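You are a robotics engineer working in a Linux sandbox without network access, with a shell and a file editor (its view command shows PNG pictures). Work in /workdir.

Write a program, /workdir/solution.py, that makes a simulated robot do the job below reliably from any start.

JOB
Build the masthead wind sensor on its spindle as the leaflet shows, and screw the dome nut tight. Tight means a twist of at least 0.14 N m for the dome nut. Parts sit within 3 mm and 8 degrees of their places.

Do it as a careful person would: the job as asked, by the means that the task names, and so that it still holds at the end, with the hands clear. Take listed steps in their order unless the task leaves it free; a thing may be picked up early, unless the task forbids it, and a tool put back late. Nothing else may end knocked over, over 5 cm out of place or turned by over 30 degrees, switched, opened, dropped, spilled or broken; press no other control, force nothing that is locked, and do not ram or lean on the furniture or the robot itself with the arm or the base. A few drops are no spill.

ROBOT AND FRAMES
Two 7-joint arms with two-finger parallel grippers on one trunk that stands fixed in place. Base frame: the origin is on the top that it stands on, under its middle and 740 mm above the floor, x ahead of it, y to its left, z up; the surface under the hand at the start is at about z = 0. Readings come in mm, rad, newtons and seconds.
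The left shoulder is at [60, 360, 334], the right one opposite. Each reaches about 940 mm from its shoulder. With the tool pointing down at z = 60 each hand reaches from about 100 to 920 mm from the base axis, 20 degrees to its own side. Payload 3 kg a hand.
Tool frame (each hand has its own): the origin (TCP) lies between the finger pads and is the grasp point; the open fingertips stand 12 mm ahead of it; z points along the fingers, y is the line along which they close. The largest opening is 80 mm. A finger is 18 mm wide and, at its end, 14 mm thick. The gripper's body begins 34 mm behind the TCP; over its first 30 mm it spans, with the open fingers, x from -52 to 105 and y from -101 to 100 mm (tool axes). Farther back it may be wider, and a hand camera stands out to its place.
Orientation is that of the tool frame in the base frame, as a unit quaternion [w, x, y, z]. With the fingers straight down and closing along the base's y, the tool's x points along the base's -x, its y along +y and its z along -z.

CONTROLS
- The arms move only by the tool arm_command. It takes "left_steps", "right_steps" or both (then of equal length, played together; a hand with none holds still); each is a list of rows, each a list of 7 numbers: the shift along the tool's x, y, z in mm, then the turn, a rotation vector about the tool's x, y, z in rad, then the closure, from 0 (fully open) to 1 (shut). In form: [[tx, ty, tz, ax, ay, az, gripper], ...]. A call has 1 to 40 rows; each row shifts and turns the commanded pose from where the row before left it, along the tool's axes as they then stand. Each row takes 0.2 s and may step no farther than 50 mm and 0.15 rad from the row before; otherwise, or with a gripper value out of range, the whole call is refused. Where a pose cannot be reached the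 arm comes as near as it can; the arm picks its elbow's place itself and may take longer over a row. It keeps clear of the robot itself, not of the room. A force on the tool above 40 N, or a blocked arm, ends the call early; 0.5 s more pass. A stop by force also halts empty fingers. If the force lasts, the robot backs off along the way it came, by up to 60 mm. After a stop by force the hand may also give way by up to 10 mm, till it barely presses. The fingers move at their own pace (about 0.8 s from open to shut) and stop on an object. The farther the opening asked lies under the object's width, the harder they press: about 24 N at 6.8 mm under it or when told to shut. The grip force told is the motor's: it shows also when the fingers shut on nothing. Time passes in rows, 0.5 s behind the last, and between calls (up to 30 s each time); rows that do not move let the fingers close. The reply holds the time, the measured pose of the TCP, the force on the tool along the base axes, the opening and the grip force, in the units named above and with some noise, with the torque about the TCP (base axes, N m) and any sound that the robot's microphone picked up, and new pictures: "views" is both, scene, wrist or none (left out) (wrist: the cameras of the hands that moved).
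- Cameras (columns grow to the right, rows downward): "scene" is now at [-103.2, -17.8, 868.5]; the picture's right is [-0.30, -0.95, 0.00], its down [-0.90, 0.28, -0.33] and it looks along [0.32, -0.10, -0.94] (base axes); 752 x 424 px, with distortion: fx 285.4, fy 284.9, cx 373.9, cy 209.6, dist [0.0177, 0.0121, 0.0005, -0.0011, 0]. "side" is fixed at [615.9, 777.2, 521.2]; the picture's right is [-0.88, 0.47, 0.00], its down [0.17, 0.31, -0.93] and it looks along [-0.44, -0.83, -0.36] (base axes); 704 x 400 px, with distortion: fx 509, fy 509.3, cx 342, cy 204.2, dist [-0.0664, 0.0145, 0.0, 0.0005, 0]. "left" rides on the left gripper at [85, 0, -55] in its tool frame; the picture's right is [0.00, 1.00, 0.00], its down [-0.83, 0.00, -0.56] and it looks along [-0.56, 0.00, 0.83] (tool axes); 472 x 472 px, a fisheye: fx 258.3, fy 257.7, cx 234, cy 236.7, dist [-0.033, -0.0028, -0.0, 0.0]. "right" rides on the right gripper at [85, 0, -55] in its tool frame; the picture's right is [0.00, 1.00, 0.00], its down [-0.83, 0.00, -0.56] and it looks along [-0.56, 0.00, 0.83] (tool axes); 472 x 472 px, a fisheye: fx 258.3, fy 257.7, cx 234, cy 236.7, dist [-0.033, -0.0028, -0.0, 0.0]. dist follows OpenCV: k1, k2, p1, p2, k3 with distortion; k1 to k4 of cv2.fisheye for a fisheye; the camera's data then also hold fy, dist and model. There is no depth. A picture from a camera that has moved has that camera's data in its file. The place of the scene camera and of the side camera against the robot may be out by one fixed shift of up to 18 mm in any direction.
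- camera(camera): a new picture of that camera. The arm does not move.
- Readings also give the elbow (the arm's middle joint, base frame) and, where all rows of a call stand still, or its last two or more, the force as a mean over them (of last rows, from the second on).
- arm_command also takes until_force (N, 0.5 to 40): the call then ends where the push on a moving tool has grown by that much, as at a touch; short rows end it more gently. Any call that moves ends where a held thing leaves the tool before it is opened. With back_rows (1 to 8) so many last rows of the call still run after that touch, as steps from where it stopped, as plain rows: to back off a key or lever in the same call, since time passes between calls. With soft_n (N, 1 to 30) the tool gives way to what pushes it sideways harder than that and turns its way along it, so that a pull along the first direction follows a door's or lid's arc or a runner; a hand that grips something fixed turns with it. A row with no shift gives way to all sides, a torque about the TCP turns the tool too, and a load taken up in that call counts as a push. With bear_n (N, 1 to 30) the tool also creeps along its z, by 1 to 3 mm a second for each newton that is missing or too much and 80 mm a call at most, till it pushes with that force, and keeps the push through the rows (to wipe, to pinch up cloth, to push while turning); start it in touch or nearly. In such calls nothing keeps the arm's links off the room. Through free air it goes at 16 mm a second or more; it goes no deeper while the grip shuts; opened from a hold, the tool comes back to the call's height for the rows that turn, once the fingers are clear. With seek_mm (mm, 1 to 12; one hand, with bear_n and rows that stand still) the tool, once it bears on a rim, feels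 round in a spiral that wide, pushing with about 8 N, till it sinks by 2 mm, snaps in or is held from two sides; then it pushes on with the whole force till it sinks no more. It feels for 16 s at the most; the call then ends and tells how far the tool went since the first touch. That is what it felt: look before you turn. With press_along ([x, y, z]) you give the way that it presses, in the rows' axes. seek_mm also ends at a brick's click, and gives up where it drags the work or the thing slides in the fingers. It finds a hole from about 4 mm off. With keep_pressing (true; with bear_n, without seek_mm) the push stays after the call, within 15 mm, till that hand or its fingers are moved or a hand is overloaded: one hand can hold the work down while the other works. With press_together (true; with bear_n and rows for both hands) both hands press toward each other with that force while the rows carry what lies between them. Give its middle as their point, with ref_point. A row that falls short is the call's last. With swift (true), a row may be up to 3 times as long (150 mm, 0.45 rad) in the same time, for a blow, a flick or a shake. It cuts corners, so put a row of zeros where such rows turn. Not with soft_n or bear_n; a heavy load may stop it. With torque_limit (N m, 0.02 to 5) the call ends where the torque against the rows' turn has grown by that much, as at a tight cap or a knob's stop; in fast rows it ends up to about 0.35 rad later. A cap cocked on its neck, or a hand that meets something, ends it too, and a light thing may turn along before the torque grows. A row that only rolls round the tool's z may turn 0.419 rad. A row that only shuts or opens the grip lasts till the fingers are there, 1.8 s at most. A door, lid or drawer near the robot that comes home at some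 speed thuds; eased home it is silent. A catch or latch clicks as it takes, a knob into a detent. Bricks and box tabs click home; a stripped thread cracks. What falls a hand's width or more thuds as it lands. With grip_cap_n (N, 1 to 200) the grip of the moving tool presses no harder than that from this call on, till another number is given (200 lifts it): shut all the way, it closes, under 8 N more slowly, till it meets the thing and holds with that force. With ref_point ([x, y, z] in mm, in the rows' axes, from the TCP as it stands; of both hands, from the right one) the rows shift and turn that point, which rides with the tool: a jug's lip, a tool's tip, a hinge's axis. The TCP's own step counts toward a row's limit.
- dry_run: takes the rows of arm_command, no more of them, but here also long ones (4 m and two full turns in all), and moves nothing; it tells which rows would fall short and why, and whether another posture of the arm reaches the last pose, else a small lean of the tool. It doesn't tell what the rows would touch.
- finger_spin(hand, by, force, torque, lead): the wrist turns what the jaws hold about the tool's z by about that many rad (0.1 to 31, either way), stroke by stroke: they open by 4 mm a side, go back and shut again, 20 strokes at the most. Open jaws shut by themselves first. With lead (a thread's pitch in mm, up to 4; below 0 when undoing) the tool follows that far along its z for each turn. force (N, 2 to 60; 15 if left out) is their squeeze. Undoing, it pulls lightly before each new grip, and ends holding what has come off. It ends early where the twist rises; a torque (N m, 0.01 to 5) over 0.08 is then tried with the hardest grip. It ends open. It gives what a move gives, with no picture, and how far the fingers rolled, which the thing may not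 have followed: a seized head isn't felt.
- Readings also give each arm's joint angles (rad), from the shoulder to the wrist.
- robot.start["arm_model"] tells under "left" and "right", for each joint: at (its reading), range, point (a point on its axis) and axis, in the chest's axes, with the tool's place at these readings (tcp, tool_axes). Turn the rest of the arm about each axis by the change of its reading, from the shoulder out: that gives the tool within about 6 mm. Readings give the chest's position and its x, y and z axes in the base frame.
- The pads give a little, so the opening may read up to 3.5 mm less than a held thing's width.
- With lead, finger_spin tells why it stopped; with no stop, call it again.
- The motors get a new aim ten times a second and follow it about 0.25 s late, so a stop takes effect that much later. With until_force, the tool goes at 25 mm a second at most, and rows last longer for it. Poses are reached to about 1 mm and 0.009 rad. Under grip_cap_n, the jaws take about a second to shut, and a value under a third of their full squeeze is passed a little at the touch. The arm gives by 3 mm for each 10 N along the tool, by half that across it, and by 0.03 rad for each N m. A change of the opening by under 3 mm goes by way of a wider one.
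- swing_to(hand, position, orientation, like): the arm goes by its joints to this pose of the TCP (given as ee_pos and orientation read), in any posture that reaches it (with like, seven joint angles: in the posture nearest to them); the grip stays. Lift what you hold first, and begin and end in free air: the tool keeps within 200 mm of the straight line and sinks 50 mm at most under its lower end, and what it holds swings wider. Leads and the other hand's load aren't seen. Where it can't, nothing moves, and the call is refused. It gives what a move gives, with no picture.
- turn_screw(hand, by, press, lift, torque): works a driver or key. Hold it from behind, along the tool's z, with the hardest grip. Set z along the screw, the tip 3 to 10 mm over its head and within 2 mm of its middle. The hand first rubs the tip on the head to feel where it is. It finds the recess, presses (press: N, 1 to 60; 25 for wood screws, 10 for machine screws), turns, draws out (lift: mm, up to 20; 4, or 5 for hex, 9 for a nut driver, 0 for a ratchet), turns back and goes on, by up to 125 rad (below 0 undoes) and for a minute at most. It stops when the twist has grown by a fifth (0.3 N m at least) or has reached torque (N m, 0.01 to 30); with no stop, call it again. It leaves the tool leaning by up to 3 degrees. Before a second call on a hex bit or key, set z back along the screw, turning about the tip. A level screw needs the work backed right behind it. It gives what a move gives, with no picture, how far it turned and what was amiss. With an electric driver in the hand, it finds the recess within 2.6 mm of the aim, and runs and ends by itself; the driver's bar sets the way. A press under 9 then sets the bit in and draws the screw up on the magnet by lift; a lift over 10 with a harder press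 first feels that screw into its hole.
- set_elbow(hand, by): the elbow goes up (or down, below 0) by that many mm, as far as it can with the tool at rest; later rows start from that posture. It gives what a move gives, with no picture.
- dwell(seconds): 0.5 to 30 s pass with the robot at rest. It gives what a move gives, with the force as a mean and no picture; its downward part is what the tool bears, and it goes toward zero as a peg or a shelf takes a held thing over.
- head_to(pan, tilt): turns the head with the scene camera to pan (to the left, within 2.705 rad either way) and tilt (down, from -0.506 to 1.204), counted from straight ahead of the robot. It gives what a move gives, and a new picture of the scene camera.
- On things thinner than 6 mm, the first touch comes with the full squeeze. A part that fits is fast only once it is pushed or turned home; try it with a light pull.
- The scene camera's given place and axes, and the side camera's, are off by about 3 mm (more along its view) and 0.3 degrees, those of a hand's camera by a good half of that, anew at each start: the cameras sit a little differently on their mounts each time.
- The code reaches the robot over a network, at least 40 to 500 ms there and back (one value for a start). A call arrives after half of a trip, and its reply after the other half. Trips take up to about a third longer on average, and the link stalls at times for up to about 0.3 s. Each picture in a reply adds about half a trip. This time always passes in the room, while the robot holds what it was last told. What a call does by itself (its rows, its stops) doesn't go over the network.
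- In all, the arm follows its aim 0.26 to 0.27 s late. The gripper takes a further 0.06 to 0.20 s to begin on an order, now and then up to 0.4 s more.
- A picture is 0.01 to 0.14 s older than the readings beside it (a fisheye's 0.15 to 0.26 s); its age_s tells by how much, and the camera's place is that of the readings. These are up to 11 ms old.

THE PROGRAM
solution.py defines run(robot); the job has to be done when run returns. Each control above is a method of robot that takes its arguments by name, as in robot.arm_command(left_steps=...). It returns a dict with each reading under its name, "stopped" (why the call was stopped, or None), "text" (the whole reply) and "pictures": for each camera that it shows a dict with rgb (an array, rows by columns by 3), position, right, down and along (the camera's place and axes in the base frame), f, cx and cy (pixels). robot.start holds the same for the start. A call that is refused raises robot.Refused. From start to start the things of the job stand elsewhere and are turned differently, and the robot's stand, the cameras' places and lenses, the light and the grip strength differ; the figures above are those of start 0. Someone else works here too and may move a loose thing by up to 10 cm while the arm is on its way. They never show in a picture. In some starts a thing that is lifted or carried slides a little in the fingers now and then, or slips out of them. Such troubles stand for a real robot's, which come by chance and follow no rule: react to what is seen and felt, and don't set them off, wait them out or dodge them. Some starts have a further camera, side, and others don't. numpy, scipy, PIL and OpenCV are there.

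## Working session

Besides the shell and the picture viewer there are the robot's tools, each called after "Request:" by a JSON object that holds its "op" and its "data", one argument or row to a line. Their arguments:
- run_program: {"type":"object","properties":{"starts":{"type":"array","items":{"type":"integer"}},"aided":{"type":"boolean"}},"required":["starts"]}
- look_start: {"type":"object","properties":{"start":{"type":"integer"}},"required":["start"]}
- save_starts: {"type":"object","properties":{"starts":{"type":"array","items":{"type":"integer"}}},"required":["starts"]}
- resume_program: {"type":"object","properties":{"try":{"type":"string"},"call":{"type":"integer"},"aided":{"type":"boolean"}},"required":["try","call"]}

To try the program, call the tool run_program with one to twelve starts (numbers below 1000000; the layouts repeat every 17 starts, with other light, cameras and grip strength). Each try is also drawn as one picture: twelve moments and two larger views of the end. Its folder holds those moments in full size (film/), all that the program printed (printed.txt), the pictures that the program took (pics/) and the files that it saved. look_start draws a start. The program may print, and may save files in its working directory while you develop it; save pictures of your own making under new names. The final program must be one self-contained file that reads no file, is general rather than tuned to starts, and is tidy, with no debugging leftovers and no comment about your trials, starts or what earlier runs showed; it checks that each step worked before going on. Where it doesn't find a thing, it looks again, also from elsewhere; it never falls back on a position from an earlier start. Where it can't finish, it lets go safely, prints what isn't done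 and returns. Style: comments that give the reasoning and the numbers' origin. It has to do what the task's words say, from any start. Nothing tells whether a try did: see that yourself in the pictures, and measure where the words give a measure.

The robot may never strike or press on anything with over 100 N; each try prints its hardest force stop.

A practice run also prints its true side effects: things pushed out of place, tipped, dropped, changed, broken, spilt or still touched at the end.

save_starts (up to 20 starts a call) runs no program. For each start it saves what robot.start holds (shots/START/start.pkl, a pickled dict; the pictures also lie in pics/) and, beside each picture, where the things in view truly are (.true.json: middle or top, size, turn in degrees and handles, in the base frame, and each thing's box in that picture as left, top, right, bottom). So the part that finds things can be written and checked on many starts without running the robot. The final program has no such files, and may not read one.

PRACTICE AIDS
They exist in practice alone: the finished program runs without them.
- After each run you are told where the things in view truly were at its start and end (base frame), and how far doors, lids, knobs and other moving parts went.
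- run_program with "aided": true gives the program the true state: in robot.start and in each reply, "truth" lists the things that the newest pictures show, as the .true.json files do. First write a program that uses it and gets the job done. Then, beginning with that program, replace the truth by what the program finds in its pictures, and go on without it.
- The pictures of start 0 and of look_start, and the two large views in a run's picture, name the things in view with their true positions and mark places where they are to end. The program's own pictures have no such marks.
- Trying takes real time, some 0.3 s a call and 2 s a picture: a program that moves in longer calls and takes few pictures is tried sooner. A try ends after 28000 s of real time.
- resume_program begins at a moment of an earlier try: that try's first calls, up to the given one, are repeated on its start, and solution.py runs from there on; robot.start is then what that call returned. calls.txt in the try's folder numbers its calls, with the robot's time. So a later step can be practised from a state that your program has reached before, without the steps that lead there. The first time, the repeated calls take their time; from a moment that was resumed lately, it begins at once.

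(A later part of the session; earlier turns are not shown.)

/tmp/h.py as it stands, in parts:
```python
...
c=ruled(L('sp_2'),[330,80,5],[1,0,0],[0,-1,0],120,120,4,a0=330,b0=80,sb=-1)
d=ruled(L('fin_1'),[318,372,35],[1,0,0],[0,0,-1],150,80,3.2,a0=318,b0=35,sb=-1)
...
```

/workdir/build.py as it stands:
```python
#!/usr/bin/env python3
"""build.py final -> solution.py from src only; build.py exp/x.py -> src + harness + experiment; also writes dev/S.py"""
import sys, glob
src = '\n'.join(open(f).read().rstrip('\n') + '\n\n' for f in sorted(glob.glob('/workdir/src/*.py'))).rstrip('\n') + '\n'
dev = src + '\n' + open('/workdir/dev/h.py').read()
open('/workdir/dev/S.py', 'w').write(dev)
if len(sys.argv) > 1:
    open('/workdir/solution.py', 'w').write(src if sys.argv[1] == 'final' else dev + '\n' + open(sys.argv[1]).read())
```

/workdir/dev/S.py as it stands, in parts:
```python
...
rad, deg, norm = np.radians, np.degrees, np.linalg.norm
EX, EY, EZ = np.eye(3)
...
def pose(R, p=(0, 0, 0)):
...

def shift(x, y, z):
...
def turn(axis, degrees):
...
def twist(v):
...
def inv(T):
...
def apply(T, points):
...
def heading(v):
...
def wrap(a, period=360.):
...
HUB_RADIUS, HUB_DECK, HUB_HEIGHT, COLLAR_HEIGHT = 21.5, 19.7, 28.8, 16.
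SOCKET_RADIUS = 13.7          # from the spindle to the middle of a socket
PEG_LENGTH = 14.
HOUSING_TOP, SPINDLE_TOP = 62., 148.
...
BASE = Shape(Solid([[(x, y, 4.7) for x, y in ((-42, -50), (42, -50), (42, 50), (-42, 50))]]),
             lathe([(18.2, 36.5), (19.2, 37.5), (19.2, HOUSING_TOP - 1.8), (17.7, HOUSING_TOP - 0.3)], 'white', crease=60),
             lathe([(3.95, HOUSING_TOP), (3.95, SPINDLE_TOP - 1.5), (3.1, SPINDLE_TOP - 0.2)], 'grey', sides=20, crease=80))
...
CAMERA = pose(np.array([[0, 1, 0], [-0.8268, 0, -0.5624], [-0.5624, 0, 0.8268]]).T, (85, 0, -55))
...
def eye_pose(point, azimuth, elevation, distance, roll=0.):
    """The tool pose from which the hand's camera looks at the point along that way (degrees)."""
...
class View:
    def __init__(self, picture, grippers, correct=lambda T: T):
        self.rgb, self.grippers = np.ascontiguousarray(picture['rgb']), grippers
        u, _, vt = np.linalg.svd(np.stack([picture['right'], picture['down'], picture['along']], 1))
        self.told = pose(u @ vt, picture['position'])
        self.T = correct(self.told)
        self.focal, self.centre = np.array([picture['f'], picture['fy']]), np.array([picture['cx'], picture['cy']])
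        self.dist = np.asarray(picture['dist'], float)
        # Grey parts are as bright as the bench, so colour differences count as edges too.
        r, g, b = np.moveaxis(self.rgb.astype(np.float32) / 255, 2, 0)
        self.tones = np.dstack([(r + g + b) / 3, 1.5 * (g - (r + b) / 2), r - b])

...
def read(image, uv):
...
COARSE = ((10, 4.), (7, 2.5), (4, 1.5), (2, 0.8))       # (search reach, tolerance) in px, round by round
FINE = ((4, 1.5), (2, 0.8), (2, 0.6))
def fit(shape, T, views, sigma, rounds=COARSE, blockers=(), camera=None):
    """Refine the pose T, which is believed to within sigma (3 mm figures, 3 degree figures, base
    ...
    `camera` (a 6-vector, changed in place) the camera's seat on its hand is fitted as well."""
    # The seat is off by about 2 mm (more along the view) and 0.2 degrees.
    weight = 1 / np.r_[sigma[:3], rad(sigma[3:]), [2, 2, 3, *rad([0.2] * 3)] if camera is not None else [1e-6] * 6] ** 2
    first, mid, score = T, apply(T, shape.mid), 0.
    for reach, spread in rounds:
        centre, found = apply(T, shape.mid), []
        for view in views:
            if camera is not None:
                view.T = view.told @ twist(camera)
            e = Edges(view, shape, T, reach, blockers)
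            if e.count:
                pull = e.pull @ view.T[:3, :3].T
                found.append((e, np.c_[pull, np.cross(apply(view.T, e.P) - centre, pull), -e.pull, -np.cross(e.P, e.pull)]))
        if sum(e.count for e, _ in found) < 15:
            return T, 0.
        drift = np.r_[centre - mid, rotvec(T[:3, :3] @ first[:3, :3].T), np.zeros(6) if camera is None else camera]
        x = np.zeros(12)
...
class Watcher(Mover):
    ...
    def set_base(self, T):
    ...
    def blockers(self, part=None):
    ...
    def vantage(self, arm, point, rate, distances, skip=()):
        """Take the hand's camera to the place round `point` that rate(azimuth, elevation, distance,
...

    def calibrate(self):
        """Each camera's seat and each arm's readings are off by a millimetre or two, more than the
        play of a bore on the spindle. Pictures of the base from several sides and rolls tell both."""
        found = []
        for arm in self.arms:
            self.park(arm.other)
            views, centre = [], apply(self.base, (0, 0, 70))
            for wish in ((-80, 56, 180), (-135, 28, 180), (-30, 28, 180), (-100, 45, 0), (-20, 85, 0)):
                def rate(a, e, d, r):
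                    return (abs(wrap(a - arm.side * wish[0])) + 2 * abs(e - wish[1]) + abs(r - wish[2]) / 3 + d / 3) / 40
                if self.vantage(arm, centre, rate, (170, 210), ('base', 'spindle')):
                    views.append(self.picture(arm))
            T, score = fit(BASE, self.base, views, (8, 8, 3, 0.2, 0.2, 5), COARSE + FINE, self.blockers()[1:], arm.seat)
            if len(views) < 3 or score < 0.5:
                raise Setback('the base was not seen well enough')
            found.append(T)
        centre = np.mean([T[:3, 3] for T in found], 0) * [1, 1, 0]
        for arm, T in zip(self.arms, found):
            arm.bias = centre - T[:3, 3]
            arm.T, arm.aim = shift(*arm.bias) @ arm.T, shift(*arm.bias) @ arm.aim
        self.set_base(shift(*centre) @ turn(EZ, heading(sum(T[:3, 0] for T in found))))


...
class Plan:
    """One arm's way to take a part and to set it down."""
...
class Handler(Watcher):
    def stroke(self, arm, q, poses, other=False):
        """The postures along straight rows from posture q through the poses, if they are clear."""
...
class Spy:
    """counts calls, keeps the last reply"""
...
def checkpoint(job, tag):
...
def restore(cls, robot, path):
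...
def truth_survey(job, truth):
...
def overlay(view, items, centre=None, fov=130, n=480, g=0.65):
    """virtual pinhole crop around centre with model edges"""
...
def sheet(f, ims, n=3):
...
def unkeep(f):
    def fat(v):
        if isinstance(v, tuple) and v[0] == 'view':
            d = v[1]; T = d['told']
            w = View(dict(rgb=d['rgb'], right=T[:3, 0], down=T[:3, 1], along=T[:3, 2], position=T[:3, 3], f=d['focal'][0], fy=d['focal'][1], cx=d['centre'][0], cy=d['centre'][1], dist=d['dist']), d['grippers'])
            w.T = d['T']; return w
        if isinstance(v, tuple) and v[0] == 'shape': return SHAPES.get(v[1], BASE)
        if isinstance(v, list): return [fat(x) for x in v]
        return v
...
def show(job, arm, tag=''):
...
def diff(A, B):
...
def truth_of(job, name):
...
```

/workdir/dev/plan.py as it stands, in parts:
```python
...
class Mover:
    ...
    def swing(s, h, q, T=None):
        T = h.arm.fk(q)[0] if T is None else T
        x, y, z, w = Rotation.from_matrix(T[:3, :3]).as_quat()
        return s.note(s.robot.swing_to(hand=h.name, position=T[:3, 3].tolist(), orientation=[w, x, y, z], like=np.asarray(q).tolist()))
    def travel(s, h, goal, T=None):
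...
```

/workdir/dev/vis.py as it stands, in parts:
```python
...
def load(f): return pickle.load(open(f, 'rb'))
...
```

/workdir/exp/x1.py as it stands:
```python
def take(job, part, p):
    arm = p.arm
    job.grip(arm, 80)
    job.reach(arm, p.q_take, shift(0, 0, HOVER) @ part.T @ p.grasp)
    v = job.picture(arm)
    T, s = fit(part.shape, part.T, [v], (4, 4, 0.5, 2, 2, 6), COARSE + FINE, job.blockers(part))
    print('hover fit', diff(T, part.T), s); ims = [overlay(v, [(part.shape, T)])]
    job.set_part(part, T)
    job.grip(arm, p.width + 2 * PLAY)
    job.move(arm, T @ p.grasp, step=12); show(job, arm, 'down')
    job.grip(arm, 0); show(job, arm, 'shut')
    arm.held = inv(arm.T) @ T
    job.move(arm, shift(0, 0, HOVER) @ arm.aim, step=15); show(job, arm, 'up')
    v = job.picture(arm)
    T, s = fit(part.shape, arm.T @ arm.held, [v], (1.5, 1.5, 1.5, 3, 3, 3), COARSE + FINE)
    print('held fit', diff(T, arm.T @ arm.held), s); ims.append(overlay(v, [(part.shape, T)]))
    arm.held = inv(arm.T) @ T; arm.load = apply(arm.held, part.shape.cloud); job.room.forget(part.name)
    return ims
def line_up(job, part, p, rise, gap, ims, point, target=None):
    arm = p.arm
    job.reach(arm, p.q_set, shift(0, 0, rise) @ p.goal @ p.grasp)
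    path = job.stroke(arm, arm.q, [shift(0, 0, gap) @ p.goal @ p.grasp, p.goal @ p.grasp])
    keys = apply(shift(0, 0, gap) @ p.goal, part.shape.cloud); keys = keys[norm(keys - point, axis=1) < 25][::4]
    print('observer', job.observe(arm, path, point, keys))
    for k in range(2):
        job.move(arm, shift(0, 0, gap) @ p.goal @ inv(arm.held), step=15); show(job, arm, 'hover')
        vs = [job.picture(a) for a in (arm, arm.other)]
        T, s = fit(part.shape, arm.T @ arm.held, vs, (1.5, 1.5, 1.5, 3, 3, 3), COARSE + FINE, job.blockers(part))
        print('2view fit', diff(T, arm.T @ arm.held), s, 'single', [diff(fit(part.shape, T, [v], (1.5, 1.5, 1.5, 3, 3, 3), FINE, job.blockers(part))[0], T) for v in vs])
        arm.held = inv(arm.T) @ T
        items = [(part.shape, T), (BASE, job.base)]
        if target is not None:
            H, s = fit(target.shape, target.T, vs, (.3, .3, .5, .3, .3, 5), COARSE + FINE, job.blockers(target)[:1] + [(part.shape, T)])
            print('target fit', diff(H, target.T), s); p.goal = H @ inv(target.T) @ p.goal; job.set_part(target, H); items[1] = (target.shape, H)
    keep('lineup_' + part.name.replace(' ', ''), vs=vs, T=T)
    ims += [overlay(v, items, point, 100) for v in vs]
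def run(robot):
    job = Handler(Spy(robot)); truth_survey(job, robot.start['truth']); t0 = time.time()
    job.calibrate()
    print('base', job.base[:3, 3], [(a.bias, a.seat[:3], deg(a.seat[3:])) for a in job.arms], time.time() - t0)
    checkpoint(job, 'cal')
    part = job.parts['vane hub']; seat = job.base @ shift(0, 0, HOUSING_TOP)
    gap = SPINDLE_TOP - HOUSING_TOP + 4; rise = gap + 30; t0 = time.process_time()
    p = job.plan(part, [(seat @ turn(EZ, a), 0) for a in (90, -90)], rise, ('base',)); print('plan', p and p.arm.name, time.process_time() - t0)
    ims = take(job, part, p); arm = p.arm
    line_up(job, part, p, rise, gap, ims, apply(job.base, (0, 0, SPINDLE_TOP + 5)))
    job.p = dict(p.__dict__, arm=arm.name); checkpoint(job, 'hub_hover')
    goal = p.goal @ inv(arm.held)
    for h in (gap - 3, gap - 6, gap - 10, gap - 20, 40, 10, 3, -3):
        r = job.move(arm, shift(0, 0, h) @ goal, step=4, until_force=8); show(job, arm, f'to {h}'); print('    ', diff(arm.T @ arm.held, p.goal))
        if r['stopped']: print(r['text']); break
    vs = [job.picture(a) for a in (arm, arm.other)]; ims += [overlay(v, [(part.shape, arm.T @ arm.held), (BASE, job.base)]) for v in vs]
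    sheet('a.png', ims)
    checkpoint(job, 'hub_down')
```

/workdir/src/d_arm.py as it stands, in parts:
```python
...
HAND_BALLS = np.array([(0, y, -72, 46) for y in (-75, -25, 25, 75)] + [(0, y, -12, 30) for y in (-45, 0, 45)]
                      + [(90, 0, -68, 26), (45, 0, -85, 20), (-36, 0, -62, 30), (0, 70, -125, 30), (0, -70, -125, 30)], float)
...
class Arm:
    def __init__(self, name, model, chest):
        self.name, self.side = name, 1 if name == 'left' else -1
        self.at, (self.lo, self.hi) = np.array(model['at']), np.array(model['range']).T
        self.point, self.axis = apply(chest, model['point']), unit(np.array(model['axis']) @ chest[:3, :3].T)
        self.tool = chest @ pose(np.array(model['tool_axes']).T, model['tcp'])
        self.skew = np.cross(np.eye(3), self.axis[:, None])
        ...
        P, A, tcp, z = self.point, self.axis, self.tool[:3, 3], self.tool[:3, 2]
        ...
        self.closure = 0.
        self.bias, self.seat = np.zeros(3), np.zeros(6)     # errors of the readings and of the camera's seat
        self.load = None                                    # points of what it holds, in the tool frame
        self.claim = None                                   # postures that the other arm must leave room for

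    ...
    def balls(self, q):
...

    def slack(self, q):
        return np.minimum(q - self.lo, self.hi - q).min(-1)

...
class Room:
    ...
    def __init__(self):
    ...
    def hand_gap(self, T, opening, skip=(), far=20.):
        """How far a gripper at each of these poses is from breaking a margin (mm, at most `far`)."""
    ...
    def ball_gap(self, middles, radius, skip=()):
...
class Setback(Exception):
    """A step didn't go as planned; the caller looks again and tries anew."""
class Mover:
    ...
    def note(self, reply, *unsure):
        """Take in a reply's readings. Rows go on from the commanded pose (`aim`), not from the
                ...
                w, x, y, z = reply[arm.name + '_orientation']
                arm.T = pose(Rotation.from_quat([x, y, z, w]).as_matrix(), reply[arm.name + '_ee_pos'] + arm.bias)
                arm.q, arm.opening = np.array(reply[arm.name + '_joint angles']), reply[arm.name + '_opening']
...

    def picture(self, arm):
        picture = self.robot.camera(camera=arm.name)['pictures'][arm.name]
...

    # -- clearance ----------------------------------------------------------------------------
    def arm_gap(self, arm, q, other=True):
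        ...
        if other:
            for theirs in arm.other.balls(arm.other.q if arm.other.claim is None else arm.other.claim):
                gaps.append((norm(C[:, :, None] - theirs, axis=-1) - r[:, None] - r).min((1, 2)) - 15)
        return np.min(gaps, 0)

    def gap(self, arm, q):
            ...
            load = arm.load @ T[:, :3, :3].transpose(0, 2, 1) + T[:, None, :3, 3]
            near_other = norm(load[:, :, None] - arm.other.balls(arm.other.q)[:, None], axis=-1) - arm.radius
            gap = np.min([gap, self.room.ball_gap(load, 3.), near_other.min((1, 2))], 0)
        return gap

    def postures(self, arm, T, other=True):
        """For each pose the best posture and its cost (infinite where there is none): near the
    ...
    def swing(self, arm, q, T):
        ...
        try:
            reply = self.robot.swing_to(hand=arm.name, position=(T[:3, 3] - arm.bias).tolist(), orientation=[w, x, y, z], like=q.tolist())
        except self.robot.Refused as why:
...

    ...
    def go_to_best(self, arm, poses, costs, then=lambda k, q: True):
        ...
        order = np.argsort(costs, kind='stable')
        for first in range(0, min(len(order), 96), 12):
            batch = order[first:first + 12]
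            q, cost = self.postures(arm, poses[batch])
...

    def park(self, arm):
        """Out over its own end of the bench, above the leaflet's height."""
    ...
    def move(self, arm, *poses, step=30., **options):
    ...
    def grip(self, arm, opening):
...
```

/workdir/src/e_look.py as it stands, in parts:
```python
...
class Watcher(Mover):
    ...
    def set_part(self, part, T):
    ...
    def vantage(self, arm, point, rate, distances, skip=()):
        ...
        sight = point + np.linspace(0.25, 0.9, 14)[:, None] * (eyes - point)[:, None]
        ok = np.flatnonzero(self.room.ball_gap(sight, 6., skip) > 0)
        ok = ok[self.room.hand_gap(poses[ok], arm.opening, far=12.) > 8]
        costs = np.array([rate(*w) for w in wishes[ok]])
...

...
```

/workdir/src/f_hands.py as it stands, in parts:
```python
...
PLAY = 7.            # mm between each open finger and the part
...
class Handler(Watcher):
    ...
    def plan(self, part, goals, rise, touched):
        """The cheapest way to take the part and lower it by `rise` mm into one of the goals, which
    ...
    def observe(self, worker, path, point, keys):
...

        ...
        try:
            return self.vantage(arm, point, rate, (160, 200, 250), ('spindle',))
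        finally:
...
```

```bash
cd /workdir && python - <<'E'
s=open('src/d_arm.py').read()
s=s.replace("""        self.bias, self.seat = np.zeros(3), np.zeros(6)     # errors of the readings and of the camera's seat
""","""        self.seat = np.zeros(6)                             # how its camera's seat differs from the nominal one
""")
s=s.replace("reply[arm.name + '_ee_pos'] + arm.bias)","reply[arm.name + '_ee_pos'])")
s=s.replace("(T[:3, 3] - arm.bias).tolist()","T[:3, 3].tolist()")
a=s.index("    def picture(self, arm):"); b=s.index("    # -- clearance")
s=s[:a]+'''    def pictures(self, *arms):
        """A picture is up to 0.26 s old, so the arms rest first; their readings then place the cameras."""
        self.note(self.robot.dwell(seconds=0.5))
        grippers = [(a.T, a.opening) for a in self.arms]
        return [View(self.robot.camera(camera=a.name)['pictures'][a.name], a.T @ CAMERA, a.seat, grippers) for a in arms]

'''+s[b:]
open('src/d_arm.py','w').write(s)
s=open('src/c_sight.py').read()
s=s.replace("""    def __init__(self, picture, grippers, correct=lambda T: T):
        self.rgb, self.grippers = np.ascontiguousarray(picture['rgb']), grippers
        u, _, vt = np.linalg.svd(np.stack([picture['right'], picture['down'], picture['along']], 1))
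        self.told = pose(u @ vt, picture['position'])
        self.T = correct(self.told)
""","""    def __init__(self, picture, mount, seat, grippers):
        self.rgb, self.grippers = np.ascontiguousarray(picture['rgb']), grippers
        self.mount, self.T = mount, mount @ twist(seat)
""").replace("view.told @","view.mount @")
open('src/c_sight.py','w').write(s)
s=open('dev/h.py').read()
s=s.replace("""d = v[1]; T = d['told']
            w = View(dict(rgb=d['rgb'], right=T[:3, 0], down=T[:3, 1], along=T[:3, 2], position=T[:3, 3], f=d['focal'][0], fy=d['focal'][1], cx=d['centre'][0], cy=d['centre'][1], dist=d['dist']), d['grippers'])""","""d = v[1]
            w = View(dict(rgb=d['rgb'], f=d['focal'][0], fy=d['focal'][1], cx=d['centre'][0], cy=d['centre'][1], dist=d['dist']), d['mount'], np.zeros(6), d['grippers'])""")
open('dev/h.py','w').write(s)
s=open('src/e_look.py').read()
a=s.index("    def calibrate(self):")
s=s[:a]+'''    def calibrate(self):
        """Each camera sits a millimetre or two off its nominal place, which is more than the play of
        a bore on the spindle. Pictures of the base from several sides tell the seats and the base's pose."""
        found, views = [], {}
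        for arm in self.arms:
            self.park(arm.other)
            views[arm], centre = [], apply(self.base, (0, 0, 70))
            for wish in ((-80, 56, 180), (-135, 28, 180), (-30, 28, 180), (-100, 45, 0)):
                def rate(a, e, d, r):
                    return (abs(wrap(a - arm.side * wish[0])) + 2 * abs(e - wish[1]) + abs(r - wish[2]) / 3 + d / 3) / 40
                if self.vantage(arm, centre, rate, (170, 210), ('base', 'spindle')):
                    views[arm] += self.pictures(arm)
            T, score = fit(BASE, self.base, views[arm], (8, 8, 0.01, 0.01, 0.01, 5), COARSE + FINE, self.blockers()[1:], arm.seat)
            if len(views[arm]) < 3 or score < 0.5:
                raise Setback('the base was not seen well enough')
            found.append(T)
        self.set_base(shift(*np.mean([T[:2, 3] for T in found], 0), 0) @ turn(EZ, heading(sum(T[:3, 0] for T in found))))
        for arm in self.arms:
            fit(BASE, self.base, views[arm], (0.01,) * 6, FINE, self.blockers()[1:], arm.seat)

'''
open('src/e_look.py','w').write(s)
E
./build.py; cat > /tmp/t.py <<'E'
import sys; sys.path.insert(0,'/workdir/dev')
from S import *
job=restore(Handler,None,'/workdir/runs/007_start3/ck_hub_hover.pkl')
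w=job.right; arm=job.left; p=job.p
print(w.T, w.q)
path=job.stroke(w,w.q,[p['goal']@p['grasp']]); w.claim=path[::max(1,len(path)//3)]
point=apply(job.base,(0,0,153))
wishes = np.array([(a, e, d, r) for a in range(-180, 180, 15) for d in (160,200,250) for e, r in ((15, 180), (28, 180), (42, 180), (56, 180), (72, 180), (85, 0), (65, 0), (45, 0))])
poses = np.array([eye_pose(point, *x) for x in wishes])
t0=time.time(); q,c=job.postures(arm,poses); print(time.time()-t0); q,c0=job.postures(arm,poses,False)
print(np.isfinite(c).sum(),np.isfinite(c0).sum())
eyes=(poses@CAMERA)[:,:3,3]
sight = point + np.linspace(0.25, 0.9, 14)[:, None] * (eyes - point)[:, None]
sg=job.room.ball_gap(sight,6.,('spindle',)); hg=job.room.hand_gap(poses,80,far=12.)
for k in np.flatnonzero(np.isfinite(c))[::2]: print(wishes[k],c[k].round(1),sg[k].round(),hg[k].round(),end=' | ')
E
python /tmp/t.py
```

```text
[[ -0.69   0.35  -0.63 320.08]
 [  0.25   0.94   0.25  79.83]
 [  0.68   0.01  -0.73 169.52]
 [  0.     0.     0.     1.  ]] [-1.28 -0.65  1.99  2.1   1.19  1.55  0.46]
6.465663433074951
5 385
[-105   28  250  180] 1.0 118.0 12.0 | [-90  28 250 180] 1.1 118.0 12.0 | [-75  42 250 180] 3.3 189.0 12.0 | 
```

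```bash
cd /workdir && python - <<'E'
s=open('src/e_look.py').read()
s=s.replace("""        ok = np.flatnonzero(self.room.ball_gap(sight, 6., skip) > 0)
""","""        hand = HAND_BALLS[:, :3] @ poses[:, :3, :3].transpose(0, 2, 1) + poses[:, None, :3, 3]
        ok = np.flatnonzero((self.room.ball_gap(sight, 6., skip) > 0) & (arm.other.gap_to(hand, HAND_BALLS[:, 3]) > 18))
""")
open('src/e_look.py','w').write(s)
s=open('src/d_arm.py').read()
s=s.replace("""            for theirs in arm.other.balls(arm.other.q if arm.other.claim is None else arm.other.claim):
                gaps.append((norm(C[:, :, None] - theirs, axis=-1) - r[:, None] - r).min((1, 2)) - 15)
""","""            gaps.append(arm.other.gap_to(C, r) - 15)
""")
s=s.replace("""            near_other = norm(load[:, :, None] - arm.other.balls(arm.other.q)[:, None], axis=-1) - arm.radius
            gap = np.min([gap, self.room.ball_gap(load, 3.), near_other.min((1, 2))], 0)
""","""            gap = np.min([gap, self.room.ball_gap(load, 3.), arm.other.gap_to(load[:, ::4], np.zeros(1))], 0)
""")
s=s.replace("""    def slack(self, q):""","""    def gap_to(self, middles, radius):
        \"\"\"The least distance of each set of balls from this arm, as it stands or is about to move.\"\"\"
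        return np.min([(norm(middles[:, :, None] - own, axis=-1) - radius[:, None] - self.radius).min((1, 2))
                       for own in self.balls(self.q if self.claim is None else self.claim)], 0)

    def slack(self, q):""")
s=s.replace("for first in range(0, min(len(order), 96), 12):\n            batch = order[first:first + 12]","for first in range(0, min(len(order), 400), 20):\n            batch = order[first:first + 20]")
open('src/d_arm.py','w').write(s)
s=open('src/f_hands.py').read()
s=s.replace("(160, 200, 250)","(160, 210, 270, 340)")
open('src/f_hands.py','w').write(s)
s=open('exp/x1.py').read()
s=s[:s.index('def run(robot)')].replace("v = job.picture(arm)","v, = job.pictures(arm)").replace("[job.picture(a) for a in (arm, arm.other)]","job.pictures(arm, arm.other)")
s+='''
def lower(job, p, hs, force=8):
    arm = p.arm; goal = p.goal @ inv(arm.held)
    for h in hs:
        r = job.move(arm, shift(0, 0, h) @ goal, step=4, until_force=force); show(job, arm, f'to {h}'); print('    ', diff(arm.T @ arm.held, p.goal))
        if r['stopped']: break
def release(job, part, p, rise, ims, back=None):
    arm = p.arm; T = arm.T @ arm.held
    job.grip(arm, p.width + 2 * PLAY); arm.load = None; job.set_part(part, T); show(job, arm, 'opened')
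    job.move(arm, shift(0, 0, rise) @ arm.aim if back is None else arm.aim @ shift(0, 0, -back), step=15)
    vs = job.pictures(arm, arm.other)
    T2, s = fit(part.shape, T, vs, (1, 1, 2, 2, 2, 8), COARSE + FINE, job.blockers(part)); job.set_part(part, T2)
    print('released', diff(T2, p.goal), s, truth_of(job, part.kind)); ims += [overlay(v, [(part.shape, T2)]) for v in vs]
def socket(hub, k, n): return hub.T @ turn(EZ, 360 * k / n) @ shift(SOCKET_RADIUS, 0, HUB_DECK)
'''
open('exp/common.py','w').write(s)
s=open('build.py').read().replace("open(sys.argv[1]).read())","''.join(open(f).read() for f in sys.argv[1:]))"); open('build.py','w').write(s)
E
cat > exp/x2.py <<'E'
def run(robot):
    job = Handler(Spy(robot)); truth_survey(job, robot.start['truth']); t0 = time.time()
    job.calibrate()
    print('base', job.base[:3, 3], [(a.seat[:3], deg(a.seat[3:])) for a in job.arms], time.time() - t0)
    checkpoint(job, 'cal')
    part = hub = job.parts['vane hub']; seat = job.base @ shift(0, 0, HOUSING_TOP)
    gap = SPINDLE_TOP - HOUSING_TOP + 4; rise = gap + 30
    p = job.plan(part, [(seat @ turn(EZ, a), 0) for a in (90, -90)], rise, ('base',))
    ims = take(job, part, p); arm = p.arm
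    line_up(job, part, p, rise, gap, ims, apply(job.base, (0, 0, SPINDLE_TOP + 5)))
    lower(job, p, (gap - 10, 3, -3))
    release(job, part, p, 50, ims); sheet('a.png', ims)
    checkpoint(job, 'hub')
    part = job.parts['nose weight']; gap = PEG_LENGTH + 4; rise = 70
    p = job.plan(part, [(min((socket(hub, k, 2) for k in (0, 1)), key=lambda T: T[1, 0]), 0)], rise, ('vane hub',))
    ims = take(job, part, p); arm = p.arm
    line_up(job, part, p, rise, gap, ims, apply(p.goal, (0, 0, 4)), hub)
    job.p = dict(p.__dict__, arm=arm.name); checkpoint(job, 'nose_hover')
    lower(job, p, (15, 13, 11, 9, 7, 5, 3, 1, -1, -3), 6)
    vs = job.pictures(arm, arm.other); ims += [overlay(v, [(part.shape, arm.T @ arm.held), (hub.shape, hub.T)]) for v in vs]
    sheet('b.png', ims); checkpoint(job, 'nose_down')
E
./build.py exp/common.py exp/x2.py
```

```text
(no output)
```

Request:
{"op": "run_program", "data": {
  "starts": [3],
  "aided": true
}}

```text
start 3: the program ran to its end; ended at 193 s after 105 calls; force stops 0; side effects: wind nose is still touched; picture: runs/008_start3/film.png
truly, at the start (base frame, mm): vane hub middle [312.0, 202.0, 15.0], turned 174.0 degrees; spacer collar middle [321.0, 304.0, 8.0], turned 101.0 degrees; cup hub middle [272.0, -36.0, 15.0], turned -82.0 degrees; tail fin middle [318.0, 372.0, 34.0], turned 0.0 degrees; nose weight middle [393.0, 231.0, 7.0], turned 167.0 degrees; cup arm middle [208.0, 122.0, 7.0], turned 59.0 degrees; cup arm middle [72.0, -133.0, 7.0], turned -114.0 degrees; cup arm middle [445.0, 12.0, 7.0], turned 161.0 degrees; dome nut middle [351.0, -52.0, 11.0], turned -75.0 degrees; leaflet middle [673.0, 57.0, 133.0], turned -93.0 degrees
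truly, at the end (base frame, mm): vane hub middle [320.0, 80.0, 77.0], turned 89.0 degrees; spacer collar middle [321.0, 304.0, 8.0], turned 101.0 degrees; cup hub middle [272.0, -36.0, 15.0], turned -82.0 degrees; tail fin middle [318.0, 372.0, 34.0], turned 0.0 degrees; nose weight middle [318.0, 43.0, 82.0], turned -93.0 degrees; cup arm middle [208.0, 122.0, 7.0], turned 59.0 degrees; cup arm middle [72.0, -133.0, 7.0], turned -114.0 degrees; cup arm middle [445.0, 12.0, 7.0], turned 161.0 degrees; dome nut middle [351.0, -52.0, 11.0], turned -75.0 degrees; leaflet middle [673.0, 57.0, 133.0], turned -93.0 degrees
 [397.7 229.6  23.6] F [ 0.2  0.4 -0.3] Tq [0.03, -0.03, -0.03] open 7.4 21.1 
[78] up left t 163.6 [397.2 230.1  68. ] F [ 0.  -0.6  0.1] Tq [-0.01, 0.03, 0.03] open 7.4 21.1 
held fit d=[-0.46  0.31  0.2 ] r=[1.1 0.  0.3] 0.5461441873493424
observer True
[87] hover left t 179.2 [320.   52.8 112.8] F [0.1 0.5 0.2] Tq [0.02, 0.04, -0.02] open 7.4 21.3 
2view fit d=[-0.17  0.02 -0.26] r=[-0.7  0.4  1.4] 0.763096908391669 single ['d=[0. 0. 0.] r=[0. 0. 0.]', 'd=[-0.11 -0.12 -0.02] r=[-0.2 -0.2  0.3]']
target fit d=[-0.14 -0.25  0.25] r=[0.1 0.  0.9] 0.5660063249115629
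[91] hover left t 181.8 [319.6  52.5 112.8] F [-0.1 -0.1  1.2] Tq [0.0, 0.04, -0.01] open 7.4 21.0 
2view fit d=[0.15 0.03 0.24] r=[0.5 0.1 0.3] 0.751387114579196 single ['d=[0. 0. 0.] r=[0. 0. 0.]', 'd=[ 0.01 -0.03  0.06] r=[ 0.1 -0.   0. ]']
target fit d=[-0.03 -0.09  0.09] r=[ 0.2 -0.  -1.6] 0.583800917454836
== checkpoint nose_hover at call 94 clock 183.0
[95] to 15 left t 184.8 [318.5  52.5 109.5] F [ 0.1 -0.7 -0.2] Tq [0.01, -0.02, 0.03] open 7.4 20.9 
     d=[-0.5  -0.19 14.53] r=[-0.2  0.   0.1]
[96] to 13 left t 185.6 [318.8  52.3 107.4] F [ 0.5 -0.6 -0.4] Tq [0.05, 0.04, 0.02] open 7.4 20.8 
     d=[-0.2  -0.39 12.43] r=[-0.2  0.   0.1]
[97] to 11 left t 186.5 [319.   52.6 105.5] F [ 0.2  1.4 -0.7] Tq [0.02, 0.03, 0.02] open 7.4 20.8 
     d=[-0.03 -0.09 10.53] r=[-0.2  0.2  0.1]
[98] to 9 left t 187.3 [318.7  52.5 103.8] F [ 0.2 -0.1  0.3] Tq [-0.01, 0.03, -0.02] open 7.4 21.0 
     d=[-0.35 -0.19  8.83] r=[-0.2  0.2  0.2]
[99] to 7 left t 188.1 [318.4  52.3 101.3] F [ 0.3 -0.6  0.3] Tq [0.02, 0.0, 0.01] open 7.4 21.1 
     d=[-0.65 -0.39  6.33] r=[-0.2  0.2  0.2]
[100] to 5 left t 189.0 [318.5  52.5  99.5] F [0.5 0.1 0.7] Tq [0.0, -0.03, 0.01] open 7.4 20.8 
     d=[-0.51 -0.19  4.53] r=[-0.2  0.   0.2]
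[101] to 3 left t 189.8 [318.6  52.5  97.4] F [ 0.3  0.1 -1.4] Tq [0.02, -0.02, -0.01] open 7.4 21.3 
     d=[-0.4  -0.19  2.43] r=[-0.2  0.   0.1]
   [102] arm_command stopped: stopped in row 1 (left hand): the force on the tool changed by as much as was asked; the commanded pose now lies on the row's line, as far along as the tool got
[102] to 1 left t 190.9 [318.3  52.3  96.5] F [-0.3  0.6  1.4] Tq [0.03, 0.0, 0.01] open 7.4 20.9 stopped in row 1 (left hand): the force on the tool changed by as much as was asked; the commanded pose now lies on the row's line, as far along as the tool got
     d=[-0.7  -0.39  1.53] r=[-0.2  0.   0.1]
== checkpoint nose_down at call 105 clock 192.1
```

```bash
cd /workdir; head -32 runs/008_start3/printed.txt | cut -c1-230
```

```text
base [319.94  80.17   0.  ] [(array([ 0.1 ,  0.22, -0.68]), array([0.  , 0.11, 0.17])), (array([-1.02, -0.84, -2.36]), array([-0.05,  0.04, -0.14]))] 43.7350435256958
== checkpoint cal at call 30 clock 44.9
hover fit d=[ 0.04 -0.06  0.09] r=[ 0.2 -0.5  0.2] 0.7579820906014397
[38] down right t 60.2 [312.1 201.5  16.8] F [0.2 0.5 0.2] Tq [-0.03, 0.02, 0.02] open 57.0 0.0 
[39] shut right t 61.7 [312.3 201.5  17. ] F [0.3 0.2 0.4] Tq [0.01, 0.04, -0.01] open 42.3 20.9 
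[40] up right t 63.2 [311.9 201.8  62.2] F [0.1 0.  0.1] Tq [-0.02, -0.01, -0.03] open 42.3 20.9 
held fit d=[ 0.05 -0.89 -0.05] r=[-1.  -0.2 -0.2] 0.6190369035444772
observer True
[49] hover right t 116.3 [319.9  80.6 168.6] F [ 0.6 -1.1 -0.3] Tq [0.01, 0.02, 0.03] open 42.3 20.6 
2view fit d=[ 0.31 -0.09  0.29] r=[ 0.1 -0.4  0.3] 0.7482905860364775 single ['d=[-0.03 -0.11  0.23] r=[-0.1  0.1 -0.1]', 'd=[ 0.23 -0.26 -0.38] r=[-0.4 -0.9  0. ]']
[53] hover right t 119.0 [320.2  80.4 168.8] F [ 0.4 -1.   0.9] Tq [0.03, 0.02, 0.02] open 42.3 21.0 
2view fit d=[-0.03 -0.03  0.07] r=[-0.   0.1 -0. ] 0.748088694052651 single ['d=[-0.01 -0.04  0.08] r=[-0.1  0.1 -0.1]', 'd=[ 0.16 -0.26 -0.38] r=[-0.3 -0.9  0.3]']
[57] to 80.0 right t 122.3 [319.8  80.1 159.1] F [-0.3  0.2 -0.3] Tq [-0.03, -0.07, 0.03] open 42.3 20.7 
     d=[-0.21  0.15 80.49] r=[-0.1  0.  -0.2]
[58] to 3 right t 126.9 [320.2  79.8  81. ] F [-4.2 -1.6  1. ] Tq [-0.03, 0.06, 0.02] open 42.3 20.9 
     d=[ 0.14 -0.15  2.39] r=[-0.1  0.2 -0.3]
   [59] arm_command stopped: stopped in row 2 (right hand): the force on the tool changed by as much as was asked; the commanded pose now lies on the row's line, as far along as the tool got
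[59] to -3 right t 128.2 [320.2  79.9  78.8] F [-1.4 -0.4  1. ] Tq [-0.02, 0.04, 0.02] open 42.3 20.6 stopped in row 2 (right hand): the force on the tool changed by as much as was asked; the commanded pose now lies on the row's l
     d=[ 0.21 -0.07  0.19] r=[-0.1 -0.1 -0.2]
[60] opened right t 129.3 [320.2  79.9  78.7] F [ 0.6 -0.2 -0.3] Tq [0.01, 0.02, -0.01] open 57.2 0.1 
released d=[ 0.48 -0.28 -0.31] r=[-1.3 -0.6 -0.6] 0.5734876073479787 [{'centre': [320.0, 80.0, 77.0], 'yaw': 90.0, 'tilt': 0}]
== checkpoint hub at call 64 clock 131.9
hover fit d=[-0.48 -0.12  0.22] r=[-0.4 -0.5 -0.2] 0.6660526096773957
[76] down left t 160.9 [397.9 229.7  23.5] F [ 0.2  0.7 -0.2] Tq [0.01, 0.01, 0.02] open 21.7 0.0 
[77] shut left t 162.2 [397.7 229.6  23.6] F [ 0.2  0.4 -0.3] Tq [0.03, -0.03, -0.03] open 7.4 21.1 
[78] up left t 163.6 [397.2 230.1  68. ] F [ 0.  -0.6  0.1] Tq [-0.01, 0.03, 0.03] open 7.4 21.1 
held fit d=[-0.46  0.31  0.2 ] r=[1.1 0.  0.3] 0.5461441873493424
observer True
[87] hover left t 179.2 [320.   52.8 112.8] F [0.1 0.5 0.2] Tq [0.02, 0.04, -0.02] open 7.4 21.3 
2view fit d=[-0.17  0.02 -0.26] r=[-0.7  0.4  1.4] 0.763096908391669 single ['d=[0. 0. 0.] r=[0. 0. 0.]', 'd=[-0.11 -0.12 -0.02] r=[-0.2 -0.2  0.3]']
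target fit d=[-0.14 -0.25  0.25] r=[0.1 0.  0.9] 0.5660063249115629
[91] hover left t 181.8 [319.6  52.5 112.8] F [-0.1 -0.1  1.2] Tq [0.0, 0.04, -0.01] open 7.4 21.0 
```

View /workdir/runs/008_start3/b.png

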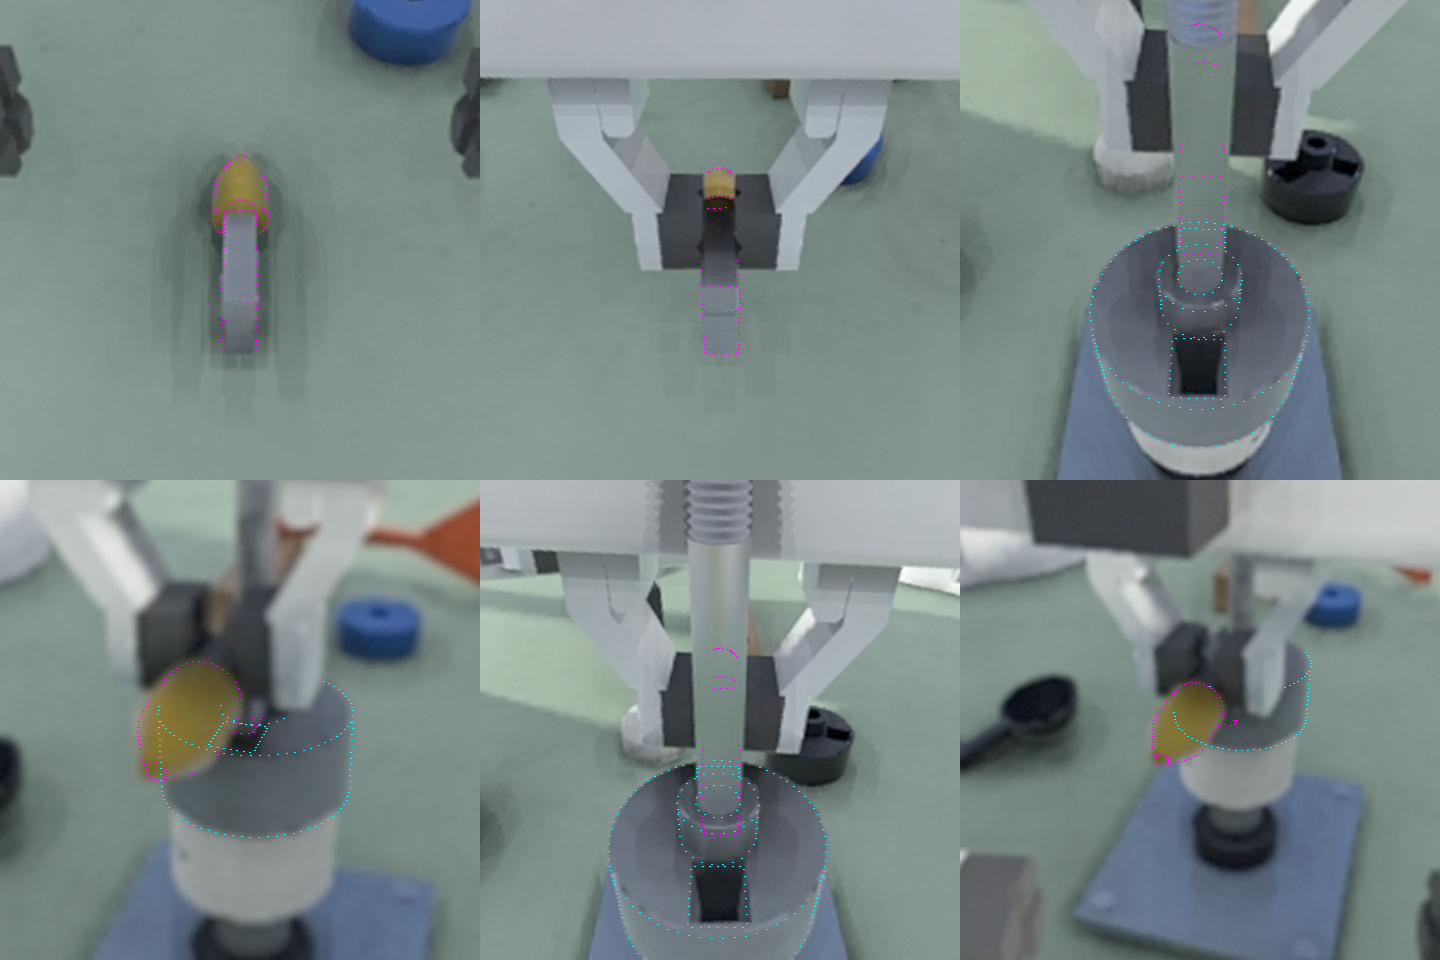

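```bash
cd /workdir && cat >> exp/common.py <<'E'
def resume(robot, path, cls=None):
    job = restore(cls or Handler, robot, '/workdir/runs/' + path)
    p = None
    if hasattr(job, 'p'):
        p = Plan.__new__(Plan); p.__dict__.update(job.p); p.arm = getattr(job, p.arm)
    return job, p
def push(job, p, steps, tag='push'):
    arm = p.arm
    for d in steps:
        r = job.move(arm, shift(0, 0, d) @ arm.aim); show(job, arm, f'{tag} {d}'); print('    ', diff(arm.T @ arm.held, p.goal), [l for l in r['text'].split('\n') if 'sound' in l or 'click' in l or 'hear' in l])
E
cat > exp/x3.py <<'E'
def run(robot):
    job, p = resume(robot, '008_start3/ck_nose_down.pkl'); arm = p.arm; hub = job.parts['vane hub']; part = job.parts['nose weight']
    print(list(robot.start.keys()))
    push(job, p, [-1] * 7 + [1] * 7 + [1, 1, 1, 1, -1, -1, -1, -1])
    ims = []
    release(job, part, p, 50, ims); sheet('a.png', ims)
    checkpoint(job, 'nose')
E
./build.py exp/common.py exp/x3.py
```

```text
(no output)
```

Request:
{"op": "resume_program", "data": {
  "try": "008_start3",
  "call": 105,
  "aided": true
}}

```text
start 3: the program ran to its end; ended at 215 s after 27 calls; force stops 0; side effects: none; picture: runs/009_start3/film.png
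truly, at the start (base frame, mm): vane hub middle [312.0, 202.0, 15.0], turned 174.0 degrees; spacer collar middle [321.0, 304.0, 8.0], turned 101.0 degrees; cup hub middle [272.0, -36.0, 15.0], turned -82.0 degrees; tail fin middle [318.0, 372.0, 34.0], turned 0.0 degrees; nose weight middle [393.0, 231.0, 7.0], turned 167.0 degrees; cup arm middle [208.0, 122.0, 7.0], turned 59.0 degrees; cup arm middle [72.0, -133.0, 7.0], turned -114.0 degrees; cup arm middle [445.0, 12.0, 7.0], turned 161.0 degrees; dome nut middle [351.0, -52.0, 11.0], turned -75.0 degrees; leaflet middle [673.0, 57.0, 133.0], turned -93.0 degrees
truly, at the end (base frame, mm): vane hub middle [320.0, 80.0, 77.0], turned 89.0 degrees; spacer collar middle [321.0, 304.0, 8.0], turned 101.0 degrees; cup hub middle [272.0, -36.0, 15.0], turned -82.0 degrees; tail fin middle [318.0, 372.0, 34.0], turned 0.0 degrees; nose weight middle [320.0, 43.0, 79.0], turned -91.0 degrees; cup arm middle [208.0, 122.0, 7.0], turned 59.0 degrees; cup arm middle [72.0, -133.0, 7.0], turned -114.0 degrees; cup arm middle [445.0, 12.0, 7.0], turned 161.0 degrees; dome nut middle [351.0, -52.0, 11.0], turned -75.0 degrees; leaflet middle [673.0, 57.0, 133.0], turned -93.0 degrees
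 0.1] []
[113] push 1 left t 198.5 [319.1  51.5  94.7] F [-3.7  0.  18.8] Tq [0.13, 0.15, 0.09] open 7.6 21.2 
     d=[ 0.05 -1.1  -0.18] r=[0.2 0.3 0.1] []
[114] push 1 left t 199.4 [319.1  51.6  94.7] F [-3.3  0.  15.4] Tq [0.11, 0.13, 0.07] open 7.6 21.1 
     d=[ 0.09 -1.   -0.18] r=[0.2 0.1 0.1] []
[115] push 1 left t 200.2 [319.   51.6  94.7] F [-1.3 -1.3 12.1] Tq [0.09, 0.11, 0.06] open 7.6 20.8 
     d=[-0.03 -1.01 -0.2 ] r=[0.1 0.2 0.1] []
[116] push 1 left t 201.1 [319.   51.7  94.7] F [-1.3 -1.6  7.4] Tq [0.03, 0.06, -0.01] open 7.6 21.8 
     d=[-0.03 -0.91 -0.2 ] r=[0.1 0.2 0.1] []
[117] push 1 left t 201.9 [318.8  51.9  94.7] F [ 0.  -1.8  4. ] Tq [0.01, 0.03, 0.02] open 7.3 20.9 
     d=[-0.23 -0.71 -0.2 ] r=[0.1 0.2 0.1] []
[118] push 1 left t 202.8 [318.7  51.9  94.7] F [-1.5 -0.8  0.4] Tq [-0.01, 0.02, 0.02] open 7.4 21.0 
     d=[-0.31 -0.71 -0.2 ] r=[0.1 0.2 0. ] []
[119] push 1 left t 203.6 [318.7  52.   95.4] F [0. 0. 0.] Tq [-0.01, -0.01, -0.06] open 7.4 21.0 
     d=[-0.28 -0.62  0.5 ] r=[0.1 0.  0. ] []
[120] push 1 left t 204.5 [318.7  52.1  96.8] F [ 0.3  1.5 -0.1] Tq [-0.01, 0.02, 0.03] open 7.4 21.2 
     d=[-0.3  -0.51  1.9 ] r=[0.1 0.  0.1] []
[121] push 1 left t 205.3 [318.6  52.1  97.8] F [-0.9  0.7 -0.1] Tq [0.0, -0.04, 0.03] open 7.4 21.1 
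     d=[-0.38 -0.52  2.9 ] r=[0.1 0.  0. ] []
[122] push 1 left t 206.2 [318.6  52.   98.7] F [ 0.4  0.2 -0.5] Tq [0.0, -0.01, -0.03] open 7.4 21.3 
     d=[-0.38 -0.62  3.8 ] r=[0.1 0.  0. ] []
[123] push 1 left t 207.0 [318.5  52.1  99.6] F [ 0.4 -1.  -1.4] Tq [-0.03, 0.0, 0.03] open 7.4 20.8 
     d=[-0.48 -0.52  4.7 ] r=[0.1 0.  0. ] []
[124] push -1 left t 207.9 [318.9  52.2  98.4] F [-0.7  0.1  0. ] Tq [0.01, 0.02, 0.01] open 7.4 20.6 
     d=[-0.1  -0.41  3.5 ] r=[0.1 0.  0.1] []
[125] push -1 left t 208.7 [318.6  52.2  97.3] F [0.1 0.6 0.4] Tq [0.01, 0.02, 0.01] open 7.4 20.7 
     d=[-0.38 -0.42  2.4 ] r=[0.1 0.  0. ] []
[126] push -1 left t 209.6 [318.6  52.2  97.3] F [-0.1 -1.1 -0.2] Tq [0.03, 0.01, 0.02] open 7.4 20.8 
     d=[-0.38 -0.42  2.4 ] r=[0.1 0.  0. ] []
[127] push -1 left t 210.4 [318.4  52.1  96.5] F [ 0.  -0.4  0. ] Tq [0.01, 0.0, 0.02] open 7.4 20.9 
     d=[-0.58 -0.52  1.6 ] r=[0.1 0.  0. ] []
[128] opened left t 211.5 [318.4  52.1  96.5] F [-0.3 -0.2 -0.5] Tq [0.01, 0.01, 0.03] open 22.7 0.1 
released d=[-0.99 -0.59 -1.04] r=[1.5 0.2 2.4] 0.6352994173325385 [{'centre': [320.0, 43.0, 79.0], 'yaw': -91.0, 'tilt': 5}]
== checkpoint nose at call 132 clock 214.1
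```

```bash
cd /workdir; ls runs; cat runs/009*/printed.txt | cut -c1-150 | head -24
```

```text
002_start2
003_start7
004_start5
005_start3
006_start3
007_start3
008_start3
009_start3
['stopped', 'text', 'clock', 'left_ee_pos', 'left_orientation', 'left_force', 'left_torque', 'left_opening', 'left_grip_force', 'left_joint angles', '
[106] push -1 left t 192.6 [318.7  52.5  96.2] F [-0.4  0.3  3.5] Tq [0.1, 0.01, 0.03] open 7.4 20.9 
     d=[-0.33 -0.08  1.34] r=[0.3 0.2 0.1] []
[107] push -1 left t 193.4 [318.8  52.2  95.8] F [-0.4  0.1  6.2] Tq [0.12, 0.01, 0.02] open 7.4 20.6 
     d=[-0.21 -0.36  0.96] r=[0.4 0.1 0.1] []
[108] push -1 left t 194.3 [318.7  51.9  95. ] F [-2.  -0.2  9.5] Tq [0.09, 0.0, 0.03] open 7.6 21.1 
     d=[-0.3  -0.68  0.14] r=[0.3 0.  0.1] []
[109] push -1 left t 195.2 [318.8  51.8  94.6] F [-1.9  1.3 10.3] Tq [0.08, 0.03, 0.03] open 7.6 20.6 
     d=[-0.23 -0.78 -0.26] r=[0.3 0.2 0.1] []
[110] push -1 left t 196.0 [319.   51.6  94.7] F [-2.5 -0.7 11. ] Tq [0.1, 0.06, 0.06] open 7.6 20.7 
     d=[-0.01 -1.   -0.18] r=[0.2 0.1 0.1] []
[111] push -1 left t 196.8 [319.   51.6  94.7] F [-2.1  0.1 15. ] Tq [0.12, 0.12, 0.03] open 7.6 20.5 
     d=[-0.01 -1.   -0.18] r=[0.2 0.1 0.1] []
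[112] push -1 left t 197.7 [319.1  51.5  94.7] F [-3.8 -0.2 18.9] Tq [0.16, 0.12, 0.09] open 7.6 20.9 
     d=[ 0.05 -1.1  -0.18] r=[0.2 0.3 0.1] []
[113] push 1 left t 198.5 [319.1  51.5  94.7] F [-3.7  0.  18.8] Tq [0.13, 0.15, 0.09] open 7.6 21.2 
     d=[ 0.05 -1.1  -0.18] r=[0.2 0.3 0.1] []
[114] push 1 left t 199.4 [319.1  51.6  94.7] F [-3.3  0.  15.4] Tq [0.11, 0.13, 0.07] open 7.6 21.1 
     d=[ 0.09 -1.   -0.18] r=[0.2 0.1 0.1] []
[115] push 1 left t 200.2 [319.   51.6  94.7] F [-1.3 -1.3 12.1] Tq [0.09, 0.11, 0.06] open 7.6 20.8 
     d=[-0.03 -1.01 -0.2 ] r=[0.1 0.2 0.1] []
[116] push 1 left t 201.1 [319.   51.7  94.7] F [-1.3 -1.6  7.4] Tq [0.03, 0.06, -0.01] open 7.6 21.8 
     d=[-0.03 -0.91 -0.2 ] r=[0.1 0.2 0.1] []
[117] push 1 left t 201.9 [318.8  51.9  94.7] F [ 0.  -1.8  4. ] Tq [0.01, 0.03, 0.02] open 7.3 20.9 
```

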